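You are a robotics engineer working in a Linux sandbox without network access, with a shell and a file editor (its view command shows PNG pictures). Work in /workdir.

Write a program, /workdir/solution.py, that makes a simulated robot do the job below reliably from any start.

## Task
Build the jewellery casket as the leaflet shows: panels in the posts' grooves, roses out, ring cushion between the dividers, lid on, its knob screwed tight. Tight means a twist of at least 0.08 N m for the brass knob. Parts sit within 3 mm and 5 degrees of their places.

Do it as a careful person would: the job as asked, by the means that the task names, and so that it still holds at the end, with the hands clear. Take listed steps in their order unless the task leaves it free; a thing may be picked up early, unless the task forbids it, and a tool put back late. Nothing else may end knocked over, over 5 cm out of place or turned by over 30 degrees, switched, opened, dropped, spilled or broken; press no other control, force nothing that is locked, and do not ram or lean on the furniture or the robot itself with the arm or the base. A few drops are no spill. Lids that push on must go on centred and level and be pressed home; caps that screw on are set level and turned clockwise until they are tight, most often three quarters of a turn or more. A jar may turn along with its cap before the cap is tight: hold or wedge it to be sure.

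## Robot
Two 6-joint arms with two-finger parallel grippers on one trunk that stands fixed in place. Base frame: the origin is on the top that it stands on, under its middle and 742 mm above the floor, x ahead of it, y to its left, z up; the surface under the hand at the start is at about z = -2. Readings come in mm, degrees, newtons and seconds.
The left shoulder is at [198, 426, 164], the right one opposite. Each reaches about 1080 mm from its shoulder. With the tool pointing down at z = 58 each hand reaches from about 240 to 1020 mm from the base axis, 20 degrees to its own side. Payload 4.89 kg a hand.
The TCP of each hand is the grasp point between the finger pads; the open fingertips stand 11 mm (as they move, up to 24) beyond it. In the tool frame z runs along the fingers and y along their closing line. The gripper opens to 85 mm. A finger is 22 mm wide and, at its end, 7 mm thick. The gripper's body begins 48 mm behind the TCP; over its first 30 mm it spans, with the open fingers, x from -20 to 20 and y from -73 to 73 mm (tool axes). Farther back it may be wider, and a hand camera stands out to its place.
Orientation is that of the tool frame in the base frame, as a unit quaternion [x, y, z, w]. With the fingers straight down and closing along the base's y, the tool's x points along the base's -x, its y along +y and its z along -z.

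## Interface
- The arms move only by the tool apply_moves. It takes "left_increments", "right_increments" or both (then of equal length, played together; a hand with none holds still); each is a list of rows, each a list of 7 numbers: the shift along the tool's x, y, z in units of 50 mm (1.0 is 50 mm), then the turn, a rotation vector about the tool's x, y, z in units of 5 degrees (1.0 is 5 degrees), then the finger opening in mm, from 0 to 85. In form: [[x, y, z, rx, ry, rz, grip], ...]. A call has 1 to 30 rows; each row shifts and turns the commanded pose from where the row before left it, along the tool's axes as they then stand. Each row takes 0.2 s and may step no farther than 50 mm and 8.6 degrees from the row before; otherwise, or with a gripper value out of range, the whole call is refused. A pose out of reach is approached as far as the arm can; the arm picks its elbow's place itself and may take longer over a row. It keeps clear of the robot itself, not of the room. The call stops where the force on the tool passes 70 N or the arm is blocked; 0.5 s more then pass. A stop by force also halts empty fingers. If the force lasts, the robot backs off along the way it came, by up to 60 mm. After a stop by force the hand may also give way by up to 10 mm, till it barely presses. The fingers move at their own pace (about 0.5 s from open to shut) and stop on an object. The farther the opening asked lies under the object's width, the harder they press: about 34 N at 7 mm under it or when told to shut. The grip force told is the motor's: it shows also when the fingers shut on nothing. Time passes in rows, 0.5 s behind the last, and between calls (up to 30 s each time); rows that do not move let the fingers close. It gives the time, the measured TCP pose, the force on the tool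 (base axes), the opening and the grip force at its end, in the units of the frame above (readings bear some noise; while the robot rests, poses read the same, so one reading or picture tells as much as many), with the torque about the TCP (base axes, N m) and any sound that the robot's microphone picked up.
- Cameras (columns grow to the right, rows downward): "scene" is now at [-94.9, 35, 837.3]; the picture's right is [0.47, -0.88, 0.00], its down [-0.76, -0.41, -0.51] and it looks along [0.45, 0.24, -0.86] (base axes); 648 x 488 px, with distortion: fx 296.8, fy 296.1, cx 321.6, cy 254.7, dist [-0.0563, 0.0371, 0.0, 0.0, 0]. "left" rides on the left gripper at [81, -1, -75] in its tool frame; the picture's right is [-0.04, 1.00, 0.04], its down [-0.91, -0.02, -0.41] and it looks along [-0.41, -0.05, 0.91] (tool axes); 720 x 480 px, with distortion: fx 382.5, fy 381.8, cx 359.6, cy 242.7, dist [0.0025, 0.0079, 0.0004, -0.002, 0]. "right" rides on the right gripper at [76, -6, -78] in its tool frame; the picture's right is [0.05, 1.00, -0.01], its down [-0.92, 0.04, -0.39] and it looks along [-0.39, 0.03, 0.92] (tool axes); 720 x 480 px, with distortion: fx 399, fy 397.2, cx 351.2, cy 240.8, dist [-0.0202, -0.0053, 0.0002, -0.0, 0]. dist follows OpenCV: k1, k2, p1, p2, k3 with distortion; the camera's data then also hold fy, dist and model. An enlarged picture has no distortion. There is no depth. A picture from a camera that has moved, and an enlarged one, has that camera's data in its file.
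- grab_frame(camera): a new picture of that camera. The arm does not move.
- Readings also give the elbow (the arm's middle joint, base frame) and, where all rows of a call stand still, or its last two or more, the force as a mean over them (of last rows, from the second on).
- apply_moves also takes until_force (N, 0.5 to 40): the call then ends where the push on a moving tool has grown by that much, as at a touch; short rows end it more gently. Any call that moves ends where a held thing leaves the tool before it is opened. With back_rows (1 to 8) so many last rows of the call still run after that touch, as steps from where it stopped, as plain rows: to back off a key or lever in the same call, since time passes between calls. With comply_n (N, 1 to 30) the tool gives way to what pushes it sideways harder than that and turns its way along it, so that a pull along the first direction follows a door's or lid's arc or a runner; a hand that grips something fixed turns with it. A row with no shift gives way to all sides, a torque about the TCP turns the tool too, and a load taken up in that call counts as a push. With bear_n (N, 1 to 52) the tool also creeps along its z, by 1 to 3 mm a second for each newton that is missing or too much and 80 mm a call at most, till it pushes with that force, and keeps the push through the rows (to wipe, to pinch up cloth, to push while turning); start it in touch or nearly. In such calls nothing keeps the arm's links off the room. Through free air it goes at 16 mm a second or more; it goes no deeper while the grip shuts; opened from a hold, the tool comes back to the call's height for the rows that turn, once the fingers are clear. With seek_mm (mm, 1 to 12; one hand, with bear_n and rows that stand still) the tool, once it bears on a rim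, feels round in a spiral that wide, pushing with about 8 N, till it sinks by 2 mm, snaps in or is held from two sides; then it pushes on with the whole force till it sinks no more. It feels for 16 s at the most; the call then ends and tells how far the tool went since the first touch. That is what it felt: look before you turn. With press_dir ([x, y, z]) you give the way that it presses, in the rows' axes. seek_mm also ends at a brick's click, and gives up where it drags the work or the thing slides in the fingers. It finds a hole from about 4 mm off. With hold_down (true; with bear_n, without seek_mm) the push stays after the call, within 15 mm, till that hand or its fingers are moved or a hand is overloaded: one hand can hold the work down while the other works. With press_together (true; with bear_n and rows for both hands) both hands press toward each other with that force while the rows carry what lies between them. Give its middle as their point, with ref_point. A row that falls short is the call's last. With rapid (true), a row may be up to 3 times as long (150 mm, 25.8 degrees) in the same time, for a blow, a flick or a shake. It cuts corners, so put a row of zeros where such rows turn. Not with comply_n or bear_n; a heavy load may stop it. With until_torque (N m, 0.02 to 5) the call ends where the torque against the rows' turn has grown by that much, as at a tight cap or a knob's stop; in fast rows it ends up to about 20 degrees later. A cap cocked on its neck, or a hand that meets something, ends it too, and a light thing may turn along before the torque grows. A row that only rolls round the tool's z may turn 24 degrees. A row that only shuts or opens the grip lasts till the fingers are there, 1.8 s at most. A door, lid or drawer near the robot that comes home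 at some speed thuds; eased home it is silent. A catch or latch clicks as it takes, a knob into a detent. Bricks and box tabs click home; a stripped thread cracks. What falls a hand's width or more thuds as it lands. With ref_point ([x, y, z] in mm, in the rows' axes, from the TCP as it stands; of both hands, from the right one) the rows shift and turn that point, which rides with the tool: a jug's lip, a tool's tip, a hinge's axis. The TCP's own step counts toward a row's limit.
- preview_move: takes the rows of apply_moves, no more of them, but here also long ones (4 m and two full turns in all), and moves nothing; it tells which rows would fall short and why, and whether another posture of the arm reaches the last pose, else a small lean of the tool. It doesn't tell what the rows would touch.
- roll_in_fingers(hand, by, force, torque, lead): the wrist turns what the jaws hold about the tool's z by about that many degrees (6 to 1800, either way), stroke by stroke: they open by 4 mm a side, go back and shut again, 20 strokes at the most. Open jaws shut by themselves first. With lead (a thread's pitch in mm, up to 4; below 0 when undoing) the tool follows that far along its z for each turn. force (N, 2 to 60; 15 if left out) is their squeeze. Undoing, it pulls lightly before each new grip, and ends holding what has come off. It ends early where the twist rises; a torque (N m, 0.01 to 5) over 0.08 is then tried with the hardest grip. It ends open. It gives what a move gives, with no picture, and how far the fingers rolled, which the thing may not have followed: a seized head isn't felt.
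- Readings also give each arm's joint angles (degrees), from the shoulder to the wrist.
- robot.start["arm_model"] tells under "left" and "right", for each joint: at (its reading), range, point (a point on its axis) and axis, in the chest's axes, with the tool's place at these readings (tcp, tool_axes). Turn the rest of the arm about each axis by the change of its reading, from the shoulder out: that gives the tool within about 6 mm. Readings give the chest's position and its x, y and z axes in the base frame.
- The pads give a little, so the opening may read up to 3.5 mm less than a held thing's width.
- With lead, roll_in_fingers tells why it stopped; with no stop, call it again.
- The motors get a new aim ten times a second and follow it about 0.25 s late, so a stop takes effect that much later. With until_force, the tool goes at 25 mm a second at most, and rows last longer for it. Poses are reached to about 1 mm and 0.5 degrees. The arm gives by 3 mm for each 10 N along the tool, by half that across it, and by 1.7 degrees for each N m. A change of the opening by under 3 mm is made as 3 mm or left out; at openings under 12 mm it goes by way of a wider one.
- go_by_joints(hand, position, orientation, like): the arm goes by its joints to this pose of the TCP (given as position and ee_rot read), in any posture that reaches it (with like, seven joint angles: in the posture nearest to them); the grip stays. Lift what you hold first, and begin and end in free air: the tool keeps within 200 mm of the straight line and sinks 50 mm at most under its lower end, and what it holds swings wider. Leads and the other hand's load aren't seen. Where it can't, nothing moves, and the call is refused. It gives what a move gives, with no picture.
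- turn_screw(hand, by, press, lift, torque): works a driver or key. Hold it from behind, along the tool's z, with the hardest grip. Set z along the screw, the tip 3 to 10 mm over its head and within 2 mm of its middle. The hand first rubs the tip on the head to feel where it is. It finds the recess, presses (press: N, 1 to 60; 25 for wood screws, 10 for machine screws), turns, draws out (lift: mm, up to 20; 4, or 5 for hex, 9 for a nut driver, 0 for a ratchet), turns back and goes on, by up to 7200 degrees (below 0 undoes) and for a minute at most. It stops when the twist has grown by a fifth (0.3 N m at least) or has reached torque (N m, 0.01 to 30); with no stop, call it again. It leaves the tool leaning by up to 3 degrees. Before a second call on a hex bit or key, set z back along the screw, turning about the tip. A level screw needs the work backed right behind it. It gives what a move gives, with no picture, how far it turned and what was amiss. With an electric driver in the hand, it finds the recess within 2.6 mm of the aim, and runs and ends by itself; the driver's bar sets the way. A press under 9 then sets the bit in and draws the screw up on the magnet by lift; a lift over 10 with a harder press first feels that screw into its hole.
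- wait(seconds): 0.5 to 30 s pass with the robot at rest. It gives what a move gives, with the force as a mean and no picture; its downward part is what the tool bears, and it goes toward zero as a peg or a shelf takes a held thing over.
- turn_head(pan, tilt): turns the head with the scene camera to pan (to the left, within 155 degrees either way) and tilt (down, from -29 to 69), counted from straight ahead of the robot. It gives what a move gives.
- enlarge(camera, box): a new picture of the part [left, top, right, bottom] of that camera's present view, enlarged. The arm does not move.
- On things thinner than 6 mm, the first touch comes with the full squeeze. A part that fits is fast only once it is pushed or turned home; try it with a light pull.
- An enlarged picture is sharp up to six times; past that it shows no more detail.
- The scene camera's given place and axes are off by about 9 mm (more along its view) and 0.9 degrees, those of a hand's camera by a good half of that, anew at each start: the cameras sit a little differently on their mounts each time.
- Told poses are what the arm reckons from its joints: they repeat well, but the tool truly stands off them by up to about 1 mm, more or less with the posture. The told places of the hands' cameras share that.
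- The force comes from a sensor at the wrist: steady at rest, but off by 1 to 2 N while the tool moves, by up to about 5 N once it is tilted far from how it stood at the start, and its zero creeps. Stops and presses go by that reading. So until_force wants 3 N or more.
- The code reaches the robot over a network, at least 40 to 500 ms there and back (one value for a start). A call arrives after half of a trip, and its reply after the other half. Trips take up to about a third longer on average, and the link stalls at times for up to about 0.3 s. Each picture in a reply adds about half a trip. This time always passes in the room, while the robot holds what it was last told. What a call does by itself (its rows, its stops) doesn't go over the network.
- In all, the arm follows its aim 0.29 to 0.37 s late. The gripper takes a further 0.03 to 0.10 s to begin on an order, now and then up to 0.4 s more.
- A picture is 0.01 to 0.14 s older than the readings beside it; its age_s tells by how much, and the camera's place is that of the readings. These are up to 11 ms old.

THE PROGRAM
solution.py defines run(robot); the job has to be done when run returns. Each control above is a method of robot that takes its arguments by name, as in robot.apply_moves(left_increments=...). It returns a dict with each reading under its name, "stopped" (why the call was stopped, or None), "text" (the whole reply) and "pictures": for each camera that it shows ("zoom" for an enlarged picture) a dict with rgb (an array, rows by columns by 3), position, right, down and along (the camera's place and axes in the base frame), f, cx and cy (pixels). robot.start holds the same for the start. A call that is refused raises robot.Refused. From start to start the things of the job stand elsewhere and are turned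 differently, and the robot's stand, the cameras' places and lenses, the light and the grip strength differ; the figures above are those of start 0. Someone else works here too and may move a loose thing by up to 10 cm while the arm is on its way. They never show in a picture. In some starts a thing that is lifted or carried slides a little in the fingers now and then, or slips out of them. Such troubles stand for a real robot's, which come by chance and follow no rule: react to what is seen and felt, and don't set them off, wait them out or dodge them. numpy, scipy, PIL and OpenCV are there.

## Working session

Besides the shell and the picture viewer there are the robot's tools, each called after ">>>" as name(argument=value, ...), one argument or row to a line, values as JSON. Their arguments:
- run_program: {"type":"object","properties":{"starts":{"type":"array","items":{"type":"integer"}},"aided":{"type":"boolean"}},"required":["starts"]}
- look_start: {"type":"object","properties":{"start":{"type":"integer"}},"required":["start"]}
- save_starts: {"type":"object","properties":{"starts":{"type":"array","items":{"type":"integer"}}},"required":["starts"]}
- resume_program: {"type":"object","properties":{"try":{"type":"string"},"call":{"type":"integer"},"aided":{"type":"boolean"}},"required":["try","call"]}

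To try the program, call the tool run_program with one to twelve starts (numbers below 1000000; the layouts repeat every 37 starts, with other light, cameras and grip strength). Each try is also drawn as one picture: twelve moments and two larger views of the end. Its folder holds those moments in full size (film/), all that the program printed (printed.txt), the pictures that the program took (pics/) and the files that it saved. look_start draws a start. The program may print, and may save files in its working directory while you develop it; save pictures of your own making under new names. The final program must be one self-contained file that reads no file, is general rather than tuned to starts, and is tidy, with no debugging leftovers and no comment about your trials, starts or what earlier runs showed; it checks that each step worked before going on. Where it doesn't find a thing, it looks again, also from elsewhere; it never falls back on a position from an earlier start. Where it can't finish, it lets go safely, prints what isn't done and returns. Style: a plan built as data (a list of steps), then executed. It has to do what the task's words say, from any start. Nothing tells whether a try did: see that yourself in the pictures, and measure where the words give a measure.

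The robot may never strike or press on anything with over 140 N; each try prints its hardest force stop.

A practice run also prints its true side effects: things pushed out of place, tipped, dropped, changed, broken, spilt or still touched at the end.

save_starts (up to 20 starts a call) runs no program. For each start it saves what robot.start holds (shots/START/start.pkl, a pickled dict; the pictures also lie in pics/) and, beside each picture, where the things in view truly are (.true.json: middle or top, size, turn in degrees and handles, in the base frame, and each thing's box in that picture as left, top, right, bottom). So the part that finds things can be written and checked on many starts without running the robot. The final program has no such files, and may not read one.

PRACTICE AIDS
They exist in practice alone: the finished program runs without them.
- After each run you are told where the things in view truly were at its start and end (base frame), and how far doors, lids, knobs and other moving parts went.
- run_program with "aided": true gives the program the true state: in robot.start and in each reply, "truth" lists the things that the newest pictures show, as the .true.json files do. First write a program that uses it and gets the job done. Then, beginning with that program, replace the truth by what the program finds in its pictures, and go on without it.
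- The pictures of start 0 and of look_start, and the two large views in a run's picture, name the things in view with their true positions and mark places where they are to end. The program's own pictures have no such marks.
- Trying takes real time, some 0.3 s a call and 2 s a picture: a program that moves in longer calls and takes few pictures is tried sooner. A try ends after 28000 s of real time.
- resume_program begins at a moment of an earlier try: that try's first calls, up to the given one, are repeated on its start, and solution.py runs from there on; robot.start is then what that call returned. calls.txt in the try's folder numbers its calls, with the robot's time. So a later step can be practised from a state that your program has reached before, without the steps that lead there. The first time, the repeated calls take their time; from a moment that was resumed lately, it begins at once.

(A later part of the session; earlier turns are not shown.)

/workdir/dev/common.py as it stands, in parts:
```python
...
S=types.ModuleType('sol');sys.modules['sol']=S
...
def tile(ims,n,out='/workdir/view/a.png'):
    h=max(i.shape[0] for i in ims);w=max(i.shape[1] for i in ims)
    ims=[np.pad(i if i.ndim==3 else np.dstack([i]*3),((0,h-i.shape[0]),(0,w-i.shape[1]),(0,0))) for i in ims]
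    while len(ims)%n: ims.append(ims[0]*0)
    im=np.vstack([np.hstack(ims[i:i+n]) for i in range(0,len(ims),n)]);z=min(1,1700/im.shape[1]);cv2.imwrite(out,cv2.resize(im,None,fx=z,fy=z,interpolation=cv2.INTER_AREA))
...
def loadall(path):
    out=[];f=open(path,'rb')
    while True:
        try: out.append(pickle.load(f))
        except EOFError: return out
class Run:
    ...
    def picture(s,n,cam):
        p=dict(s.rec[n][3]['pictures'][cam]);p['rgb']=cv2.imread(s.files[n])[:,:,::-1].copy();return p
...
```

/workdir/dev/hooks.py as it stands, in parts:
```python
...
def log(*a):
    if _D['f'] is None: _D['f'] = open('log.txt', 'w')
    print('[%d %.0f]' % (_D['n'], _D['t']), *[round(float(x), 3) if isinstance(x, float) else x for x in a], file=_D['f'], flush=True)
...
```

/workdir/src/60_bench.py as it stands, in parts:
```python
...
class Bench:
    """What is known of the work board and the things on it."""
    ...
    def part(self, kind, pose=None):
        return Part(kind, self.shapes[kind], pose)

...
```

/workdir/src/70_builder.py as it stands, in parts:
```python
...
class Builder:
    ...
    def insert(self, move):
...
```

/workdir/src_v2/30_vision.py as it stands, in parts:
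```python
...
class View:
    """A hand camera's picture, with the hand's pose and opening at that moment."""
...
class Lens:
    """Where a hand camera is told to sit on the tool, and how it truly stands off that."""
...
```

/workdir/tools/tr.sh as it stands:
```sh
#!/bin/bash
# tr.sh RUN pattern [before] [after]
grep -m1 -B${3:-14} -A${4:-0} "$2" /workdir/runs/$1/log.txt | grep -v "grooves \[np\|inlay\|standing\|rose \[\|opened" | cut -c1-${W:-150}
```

```bash
cd /workdir && cat >> dev/common.py <<'E'
def states(R): return loadall(R.dir+'/state.pkl')
def bench_of(st):
    B=S.Bench(st['board'],st['scale']);B.plinth.pose=st['plinth'];B.loose=[B.part(k,p) for k,p in st['loose']]
    for seat,p in zip(B.seats,st['seats']): seat.part=None if p is None else B.part(seat.kind,p)
    return B
def survey_of(name,which=-1):
    """bench and views of a survey"""
    R=Run(name);sts=states(R);sv=[s for s in sts if s.get('views')]
    if sv: st=sv[which];ids=st['views']
    else:
        ends=[int(l[1:].split()[0]) for l in open(R.dir+'/log.txt') if '] survey [' in l];n=ends[which]
        st=next(s for s in sts if s['n']>=n);ids=[((k,'left'),0.) for k in sorted(R.files) if k<=n][-15:]
    lens=S.Lens(*st['arm'][:2])
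    return R,bench_of(st),[S.View(R.picture(*i),lens,o) for i,o in ids]
E
grep -h "board match\|plinth match\|] plinth (" runs/015*/log.txt | cut -c1-150 | sed 's/np.float64//g' | head -24; for s in 17 23 24 25 27 7; do tools/tr.sh 015_start$s TROUBLE 1 | head -1; done; tools/tr.sh 015_start17 TROUBLE 11; tools/tr.sh 015_start7 TROUBLE 5
python - <<'E'
import sys;sys.path.insert(0,'dev')
from common import *
ims=[]
for s in (17,23,24,25,27,7):
    R,B,V=survey_of(f'015_start{s}');ims+=[V[11].rgb[:340,100:620,::-1]]
tile(ims,3)
E
```

```text
[4 9] board match 0.546 (469.2 344.9 4.5 yaw 46.0 tilt 0.0)
[10 15] plinth match 0.939
[55 70] plinth match 0.95
[55 70] plinth (490.5 306.5 -0.8 yaw -133.4 tilt 0.0) [(0.78), (0.78), (0.78)] 0.763 0.19
[4 9] board match 0.457 (354.5 343.0 4.5 yaw 46.0 tilt 0.0)
[10 15] plinth match 0.813
[55 68] plinth match 0.904
[55 68] plinth (415.3 296.8 1.9 yaw -130.3 tilt 0.0) [(0.85), (0.85), (0.85)] 0.823 -1.328
[4 10] board match 0.645 (406.5 312.9 4.5 yaw 46.0 tilt 0.0)
[10 18] plinth match 0.881
[55 87] plinth match 0.937
[55 87] plinth (432.5 291.8 -0.2 yaw -134.7 tilt 0.0) [(0.91), (0.91), (0.91)] 0.896 -1.636
[4 10] board match 0.667 (407.1 275.4 4.5 yaw 42.0 tilt 0.0)
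[10 16] plinth match 0.929
[55 83] plinth match 0.938
[55 83] plinth (444.5 252.0 -1.8 yaw -138.3 tilt 0.0) [(0.83), (0.83), (0.83)] 0.773 -1.649
[4 10] board match 0.627 (395.0 285.2 4.5 yaw 44.0 tilt 0.0)
[10 16] plinth match 0.892
[55 72] plinth match 0.924
[55 72] plinth (424.7 268.8 1.7 yaw -134.6 tilt 0.0) [(0.92), (0.92), (0.92)] 0.903 -1.347
[4 9] board match 0.508 (469.6 295.8 4.5 yaw 44.0 tilt 0.0)
[10 14] plinth match 0.939
[55 68] plinth match 0.921
[55 68] plinth (491.1 281.0 6.0 yaw -135.6 tilt 0.0) [(0.92), (0.92), (0.92)] 0.919 -1.338
[176 222] TROUBLE the long panel is stuck
[181 213] measure divider 0.62 0.29 [-0.44  0.54  0.13  0.07 -0.   -0.03] (512.3 503.5 2.0 yaw -130.3 tilt 0.1)
[247 369] measure short panel 0.63 0.30 [-0.43  0.17  0.13 -0.12 -0.01 -0.1 ] (568.5 492.1 -0.0 yaw -138.2 tilt 0.1)
[246 366] feel 29.9 of 32.5 True 4.0 [0.4 0.8 0.9] [ 0.03 -0.05 -0.01] [-0.4   0.17 -0.01 -0.22]
[115 132] measure knob 0.58 0.33 [-0.44  0.08  0.09 -0.    0.    1.03] (140.6 149.5 1.8 yaw -133.5 tilt 0.0)
[125 143] feel 1.4 of 2.3 False 5 [ 0.1  1.  -0.2] [ 0.06 -0.13 -0.02] [-1.17  1.61  3.99 -0.34]
[165 206] gripped 4.1 [-0.7  2.3  0.6] [ 0.05 -0.11  0.31 -0.22  0.04 -0.  ]
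[166 207] feel -0.1 of -16.0 True 5.0 [-0.3  0.7  0. ] [0.03 0.04 0.05] [0.04 0.11 0.03 0.  ]
[167 209] twist 0.2 of 12.1 True [0.4 0.3 0.8] [ 0.    0.08 -0.16]
[168 210] feel -0.1 of -16.0 True 6.0 [0.1 0.2 0.4] [-0.01  0.07  0.08] [0.   0.   0.   0.11]
[169 211] twist 0.3 of 3.0 True [0.8 0.4 0.2] [-0.04  0.11 -0.21]
[170 212] feel -0.1 of -15.9 True 7.0 [0.5 0.4 0.3] [-0.03  0.15  0.11] [0.   0.   0.   0.25]
[171 214] twist 0.7 of -6.0 True [ 0.7  0.  -0.2] [-0.02  0.09  0.18]
[172 215] feel 0.0 of -15.8 True 8.0 [0.3 0.2 0.2] [-0.02  0.14 -0.11] [ 0.22  0.03  0.   -0.14]
[173 217] twist 0.7 of 3.0 True [ 0.4 -0.2  0.3] [ 0.04  0.07 -0.15]
[174 218] feel -0.1 of -15.8 True 9.0 [-0.3  0.7 -0.2] [-0.01  0.09  0.07] [0.03 0.14 0.   0.22]
[176 222] TROUBLE the long panel is stuck
[120 136] gripped 22.1 [-0.9  0.7  0.7] [-0.31  0.22  0.49 -0.32 -0.03  0.18]
[121 138] feel -16.5 of -16.0 False 5.0 [-0.6  0.4 -0.8] [-0.06 -0.08  0.01] [ 0.12 -0.07  0.    0.  ]
[123 138] measure knob 0.74 0.74 [-0.12  0.73  0.06 -0.17 -0.04  0.  ] (225.4 147.8 22.5 yaw -137.1 tilt 0.3)
[123 138] hold [-0.33  0.54 -0.54  0.12  0.16 -0.  ] loose 0.80 [ 0.98  0.52 -2.02  0.27 -0.31 -0.07]
[125 143] feel 1.4 of 2.3 False 5 [ 0.1  1.  -0.2] [ 0.06 -0.13 -0.02] [-1.17  1.61  3.99 -0.34]
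[125 143] TROUBLE the hand fell short of its aim
```

View /workdir/view/a.png

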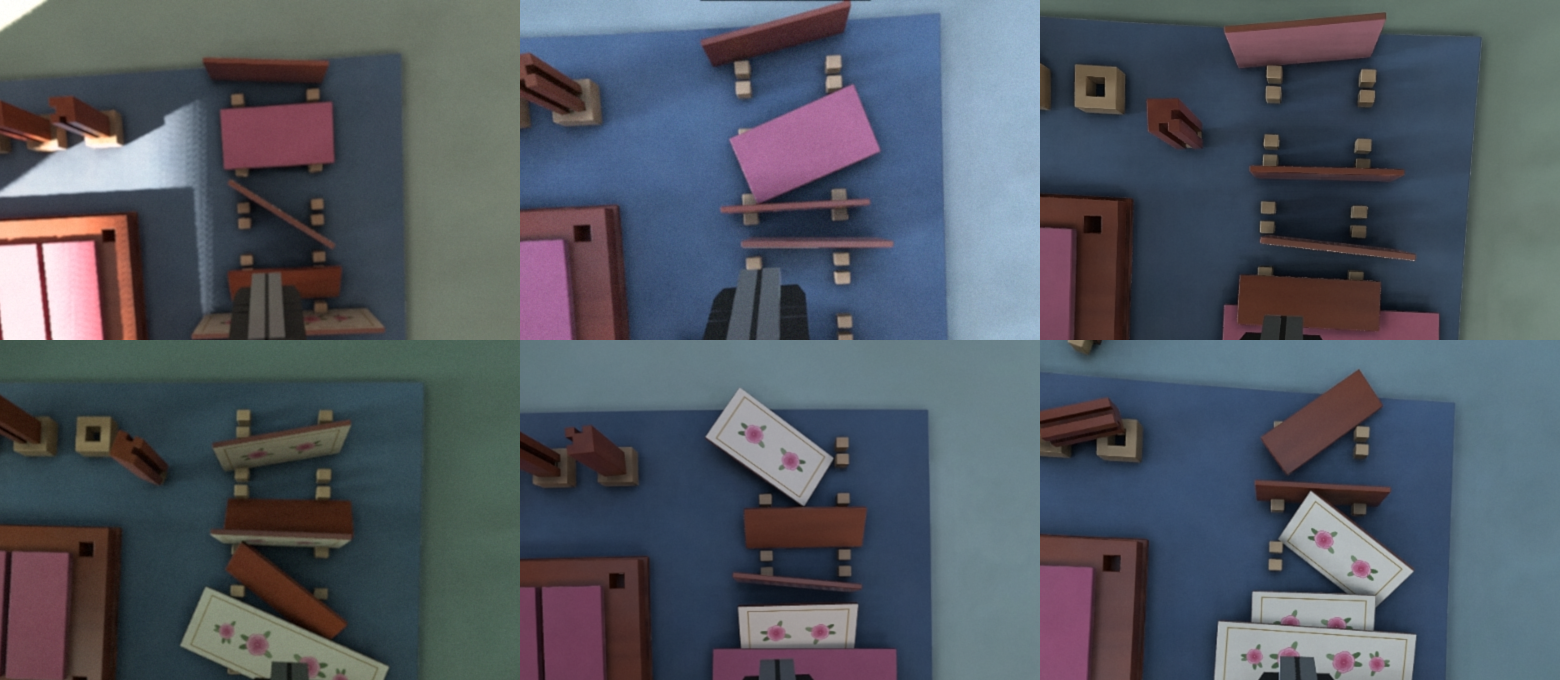

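```bash
cd /workdir && ls && wc -l src/* && cat src/10_geometry.py src/20_kit.py
```

```text
dev
pics
runs
shots
solution.py
src
src_v1
src_v2
start0
tools
view
  166 src/10_geometry.py
  217 src/20_kit.py
  201 src/30_vision.py
  211 src/40_finding.py
  168 src/50_arm.py
  313 src/60_bench.py
  498 src/70_builder.py
 1774 total
"""Builds the jewellery casket as its leaflet shows.

The hand camera is first calibrated on the lid's inlay. The parts are then found in a survey of
the work board, measured closely by fitting their edges, and put in place one by one under
force guard. PLAN lists the steps; each is checked by touch and by sight before the next.
Lengths are in mm, angles in degrees, poses are 4 x 4 matrices in the base frame.
"""
import itertools
from dataclasses import dataclass
from functools import cache, cached_property

import cv2
import numpy as np
from scipy import ndimage
from scipy.optimize import least_squares
from scipy.spatial.transform import Rotation

X, Y, Z = np.eye(3)
SQUARE = np.array([[1.0, 1.0], [-1.0, 1.0], [-1.0, -1.0], [1.0, -1.0]])
CUBE = np.array(list(itertools.product((-1.0, 1.0), repeat=3)))


class Trouble(Exception):
    """A step did not go as it should; the step is tried anew after a fresh look."""


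# ---------------------------------------------------------------------------- geometry

def shift(x=0.0, y=0.0, z=0.0):
    pose = np.eye(4)
    pose[:3, 3] = x, y, z
    return pose


def turn(axis, degrees=1.0):
    pose = np.eye(4)
    pose[:3, :3] = cv2.Rodrigues(np.radians(np.asarray(axis, float) * degrees))[0]
    return pose


def motion(six):
    """The pose for a shift and a rotation vector."""
    return shift(*six[:3]) @ turn(six[3:6])


def six_of(pose):
    return np.r_[pose[:3, 3], Rotation.from_matrix(pose[:3, :3]).as_rotvec(degrees=True)]


def trued(pose):
    """The pose rid of rounding errors."""
    return motion(six_of(pose))


def frame(origin, z_axis, x_hint):
    """The pose at origin with this z axis, and its x axis as near to x_hint as can be."""
    z_axis = unit(z_axis)
    y_axis = unit(np.cross(z_axis, x_hint))
    pose = shift(*origin)
    pose[:3, :3] = np.column_stack([np.cross(y_axis, z_axis), y_axis, z_axis])
    return pose


def inverse(pose):
    back = np.eye(4)
    back[:3, :3] = pose[:3, :3].T
    back[:3, 3] = -pose[:3, 3] @ pose[:3, :3]
    return back


def carry(pose, points):
    return np.asarray(points, float) @ pose[:3, :3].T + pose[:3, 3]


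def length(vectors):
    return np.linalg.norm(vectors, axis=-1)


def unit(vectors):
    vectors = np.asarray(vectors, float)
    return vectors / np.maximum(length(vectors), 1e-9)[..., None]


def dot(a, b):
    return (a * b).sum(-1)


def heading(vector):
    return np.degrees(np.arctan2(vector[1], vector[0]))


def angle_between(a, b):
    return np.degrees(np.arccos(np.clip(dot(unit(a), unit(b)), -1, 1)))


def wrapped(degrees):
    return (degrees + 180) % 360 - 180


def apart(a, b):
    """Distance and angle between two poses."""
    six = six_of(inverse(a) @ b)
    return length(six[:3]), length(six[3:])


def raised(pose, height):
    return shift(z=height) @ pose


def twisted(pose, pivot, degrees):
    """The pose turned about the upright line through the pivot."""
    return shift(*pivot) @ turn(Z, degrees) @ shift(*-pivot) @ pose


def pointing_down(position, yaw):
    """The tool pose with the fingers straight down and the tool's x at this heading."""
    return shift(*position) @ turn(Z, yaw) @ turn(X, 180)


@dataclass
class Box:
    pose: np.ndarray
    half: np.ndarray

    @staticmethod
    def between(a, b):
        a, b = np.asarray(a, float), np.asarray(b, float)
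        return Box(shift(*(a + b) / 2), np.abs(b - a) / 2)

    def moved(self, pose):
        return Box(pose @ self.pose, self.half)

    def grown(self, margin):
        return Box(self.pose, self.half + margin)

    def corners(self):
        return carry(self.pose, CUBE * self.half)

    def skin(self, step):
        """Points spread over the surface."""
        axes = [np.linspace(-1, 1, int(np.ceil(2 * half / step)) + 1) for half in self.half]
        grid = np.stack(np.meshgrid(*axes), -1).reshape(-1, 3)
        return carry(self.pose, grid[np.abs(grid).max(1) > 0.999] * self.half)

    def distance(self, points):
        """Distance of points from the surface, below zero inside."""
        out = np.abs(carry(inverse(self.pose), points)) - self.half
        return length(np.maximum(out, 0)) + np.minimum(out.max(-1), 0)

    def hides(self, eye, points):
        """Which of the points have this box between them and the eye."""
        back = inverse(self.pose)
        eye = carry(back, eye)
        rays = carry(back, points) - eye
        rays[rays == 0] = 1e-9
        low, high = (-self.half - eye) / rays, (self.half - eye) / rays
        enter, leave = np.minimum(low, high).max(-1), np.maximum(low, high).min(-1)
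        return (enter < leave) & (enter < 1) & (leave > 0)


def clearance(points, boxes, enough=15.0):
    """The least distance of the points from the boxes, capped at enough."""
    middle = (points.min(0) + points.max(0)) / 2
    radius = length(points - middle).max()
    near = [box for box in boxes if box.distance(middle) < radius + enough]
    return min([enough] + [box.distance(points).min() for box in near])
# ---------------------------------------------------------------------------- the kit
# The parts' proportions; the kit's true size is measured as one scale factor.
# Each part's frame lies in the middle of its foot, z up as it stands in the casket.

SIZE = {
    "plinth": (199.0, 143.0, 24.6),
    "post": (17.8, 17.8, 62.6),
    "long panel": (148.0, 3.87, 49.5),
    "short panel": (92.6, 3.87, 49.5),
    "divider": (96.9, 3.87, 33.7),
    "cushion": (36.6, 95.0, 29.5),
    "lid": (190.7, 135.0, 13.9),
    "knob": (23.8, 23.8, 25.7),
}
PANELS = ("long panel", "short panel")
BOARDS = PANELS + ("divider",)
TENON, TENON_LENGTH = 10.0, 13.0
GROOVE, GROOVE_DEPTH = 4.9, 4.4
DECK, DECK_SIZE = 18.3, (192.6, 137.0)
SOCKET, SOCKET_AT = 11.0, (79.47, 51.63)
PAD_EDGES, PAD_HALF_WIDTH = (19.66, 24.07, 69.76), 48.3
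LID_PLUG, INLAY, STUD, STUD_LENGTH = 5.9, (169.44, 59.98), 4.8, 7.9
LID_REST = 9.9
KNOB_CAP, KNOB_BAND, KNOB_FOOT = 17.8, (11.8, 22.5), 15.8

# The work board, in the frame in which the plinth lies on it: +y runs toward the leaflet.
BOARD, BOARD_MIDDLE, BOARD_THICKNESS = (675.0, 308.0), (0.0, -39.7), 9.0
HOLDERS = [(x, -144.0) for x in (-77.4, -25.8, 25.8, 77.4)]
SLOTS = [(x, -154.2 + 45.75 * n) for x in (-260.2, -196.9) for n in range(6)]
FITTINGS = (    # x, y, width, depth, height
    [(x, y, 27.5, 27.5, 13.5) for x, y in HOLDERS]
    + [(x, y + side, 11.5, 9.0, 10.0) for x, y in SLOTS for side in (-6.8, 6.8)]
    + [(x, 29.0, 8.0, 79.0, LID_REST) for x in (175.0, 274.0)])

ANY, DARKER, PALER = range(3)    # how the picture changes outward across an edge


class Shape:
    """A part as solid boxes and as points along its edges."""

    def __init__(self, scale):
        self.scale = scale
        self.boxes = []
        self.edges = np.zeros((0, 17))

    def box(self, a, b):
        self.boxes.append(Box.between(np.multiply(a, self.scale), np.multiply(b, self.scale)))

    def edge(self, a, b, face, other, radius, step, change=ANY, outward=None):
        """An edge from a to b between two faces with these normals, rounded by radius."""
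        a, b = np.asarray(a, float), np.asarray(b, float)
        span = length(b - a)
        trim = min(radius + 0.8, span / 2) / span
        at = np.linspace(trim, 1 - trim, int(np.ceil(span * (1 - 2 * trim) / step)) + 1)
        outward = other if outward is None else outward
        rest = np.r_[unit(b - a), face, other, outward, radius * self.scale, change]
        rows = [np.r_[(a + (b - a) * t) * self.scale, rest] for t in at]
        self.edges = np.vstack([self.edges, rows])

    def rim(self, corners, z, face, radius, step, change=ANY, flat=False):
        """The edges round a level polygon; what lies left of its run is inside."""
        for a, b in zip(corners, np.roll(corners, -1, 0)):
            side = unit([b[1] - a[1], a[0] - b[0], 0])
            self.edge([*a, z], [*b, z], face, face if flat else side, radius, step, change, side)

    def prism(self, corners, low, high, radius, step):
        corners = np.asarray(corners, float)
        self.rim(corners, high, Z, radius, step)
        self.rim(corners, low, -Z, radius, step)
        runs = np.roll(corners, -1, 0) - corners
        sides = unit(np.c_[runs[:, 1], -runs[:, 0], np.zeros(len(runs))])
        for corner, before, after in zip(corners, np.roll(sides, 1, 0), sides):
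            if np.cross(before, after)[2] > 0:
                self.edge([*corner, low], [*corner, high], before, after, radius, 2 * step)

    def block(self, width, depth, low, high, radius, step):
        self.box((-width / 2, -depth / 2, low), (width / 2, depth / 2, high))
        self.prism(SQUARE * (width / 2, depth / 2), low, high, radius, step)

    def ring(self, diameter, z, upper, lower):
        """A circular edge between two faces whose normals rise by these angles."""
        for degrees in range(0, 360, 10):
            out, along = turn(Z, degrees)[:3, :2].T
            faces = [out * np.cos(rise) + Z * np.sin(rise) for rise in np.radians([upper, lower])]
            point = out * diameter / 2 + Z * z
            self.edge(point - along / 2, point + along / 2, *faces, 0, 1)


def post_shape(shape):
    """The grooves open toward +x and +y."""
    half, top = SIZE["post"][0] / 2, SIZE["post"][2]
    lip, floor = GROOVE / 2, half - GROOVE_DEPTH
    shape.prism([(-half, -half), (half, -half), (half, -lip), (floor, -lip), (floor, lip),
                 (half, lip), (half, half), (lip, half), (lip, floor), (-lip, floor),
                 (-lip, half), (-half, half)], TENON_LENGTH, top, 0.4, 1.5)
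    for a, b in (((-half, -half), (floor, floor)), ((-half, -half), (half, -lip)),
                 ((-half, -half), (-lip, half)), ((lip, lip), (half, half))):
        shape.box((*a, TENON_LENGTH), (*b, top))
    shape.block(TENON, TENON, 0, TENON_LENGTH + 1, 0.8, 1.5)


def plinth_shape(shape):
    width, depth, top = SIZE["plinth"]
    deck = np.divide(DECK_SIZE, 2)
    shape.box((-width / 2, -depth / 2, 0), (width / 2, depth / 2, 5))
    shape.box((*-deck, 0), (*deck, DECK))
    for corner in SQUARE:
        shape.rim(corner * SOCKET_AT + SQUARE[::-1] * SOCKET / 2, DECK, Z, 0.4, 2, DARKER)
    inner, near, far = PAD_EDGES
    for a, b in ((-far, -near), (-inner, inner), (near, far)):
        shape.box((a, -PAD_HALF_WIDTH, DECK), (b, PAD_HALF_WIDTH, top))
        shape.rim(SQUARE * ((b - a) / 2, PAD_HALF_WIDTH) + ((a + b) / 2, 0), top, Z, 1.0, 4, PALER)


def lid_shape(shape):
    width, depth, top = SIZE["lid"]
    shape.block(width, depth, LID_PLUG, top, 2.0, 8)
    plug = np.subtract(SOCKET_AT, 3)
    shape.box((*-plug, 0), (*plug, LID_PLUG))
    shape.box((-STUD / 2, -STUD / 2, top), (STUD / 2, STUD / 2, top + STUD_LENGTH))
    shape.rim(SQUARE * INLAY / 2, top, Z, 0, 2, DARKER, flat=True)


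def knob_shape(shape):
    across, _, top = SIZE["knob"]
    for diameter, low, high in ((across, *KNOB_BAND), (KNOB_CAP, KNOB_BAND[1], top),
                                (KNOB_FOOT, 0, KNOB_BAND[0])):
        for x, y in np.multiply(((0.46, 0.19), (0.35, 0.35), (0.19, 0.46)), diameter):
            shape.box((-x, -y, low), (x, y, high))
    shape.ring(KNOB_CAP, top, 90, 45)
    shape.ring(across, KNOB_BAND[1], 45, 0)
    shape.ring(across, KNOB_BAND[0], 0, -60)
    shape.ring(KNOB_FOOT, 0, 0, -90)


def shape_of(kind, scale):
    shape = Shape(scale)
    special = {"post": post_shape, "plinth": plinth_shape, "lid": lid_shape, "knob": knob_shape}
    if kind in special:
        special[kind](shape)
    else:
        width, depth, top = SIZE[kind]
        shape.block(width, depth, 0, top, 4.0 if kind == "cushion" else 0.4, 3)
    return shape


def seats_of(kind, scale):
    """The places of a kind of part on the plinth, each as the list of poses that are right for it.

    A panel's roses face its +y."""
    x, y = np.multiply(SOCKET_AT, scale)
    deck, walls = DECK * scale, (DECK + SIZE["post"][2] - TENON_LENGTH) * scale
    if kind == "post":
        return [[shift(i * x, j * y, deck - TENON_LENGTH * scale) @ turn(Z, 180 + 90 * n)]
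                for n, (i, j) in enumerate(SQUARE)]
    if kind == "long panel":
        return [[turn(Z, yaw) @ shift(0, y, deck)] for yaw in (0, 180)]
    if kind == "short panel":
        return [[turn(Z, yaw) @ shift(0, x, deck)] for yaw in (90, 270)]
    slot = (PAD_EDGES[0] + PAD_EDGES[1]) / 2 * scale
    spots = {"divider": [shift(-slot, 0, deck) @ turn(Z, 90), shift(slot, 0, deck) @ turn(Z, 90)],
             "cushion": [shift(z=SIZE["plinth"][2] * scale)],
             "lid": [shift(z=walls - LID_PLUG * scale)],
             "knob": [shift(z=walls + (SIZE["lid"][2] - LID_PLUG) * scale)]}[kind]
    return [[spot @ turn(Z, yaw) for yaw in range(0, 360, 30 if kind == "knob" else 180)]
            for spot in spots]


@dataclass(eq=False)
class Part:
    kind: str
    shape: Shape
    pose: np.ndarray

    @property
    def size(self):
        return np.multiply(SIZE[self.kind], self.shape.scale)

    @property
    def middle(self):
        return carry(self.pose, Z * self.size[2] / 2)

    @property
    def top(self):
        return carry(self.pose, Z * self.size[2])

    @property
    def tilt(self):
        return angle_between(self.pose[:3, 2], Z)

    def at(self, pose):
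        return Part(self.kind, self.shape, pose)

    def boxes(self):
        return [box.moved(self.pose) for box in self.shape.boxes]

    def hull(self):
        return Box(self.pose @ shift(z=self.size[2] / 2), self.size / 2)


# ---------------------------------------------------------------------------- the gripper

def tip_reach(opening):
    """How far the fingertips stand beyond the TCP: the fingers swing on 57 mm links."""
    return np.sqrt(57.0 ** 2 - (opening / 2 - 5.5) ** 2) - 33.0


def finger_boxes(opening):
    tip, gap = tip_reach(opening), opening / 2
    pieces = ((11, 0, 7, 0, 38), (8, 7, 13.5, 6, 45), (15, 0, 20, 36, 60), (19, 3, 38, 47, 75))
    return [Box.between((-half, side * (gap + inner), tip - start), (half, side * (gap + outer), tip - end))
            for half, inner, outer, start, end in pieces for side in (-1, 1)]


HAND_BOXES = [Box.between((-20, -73, -78), (20, 73, -48)),      # links
              Box.between((-45, -55, -290), (45, 55, -75)),     # body and wrist
              Box.between((45, -35, -115), (108, 35, -62))]     # camera
```

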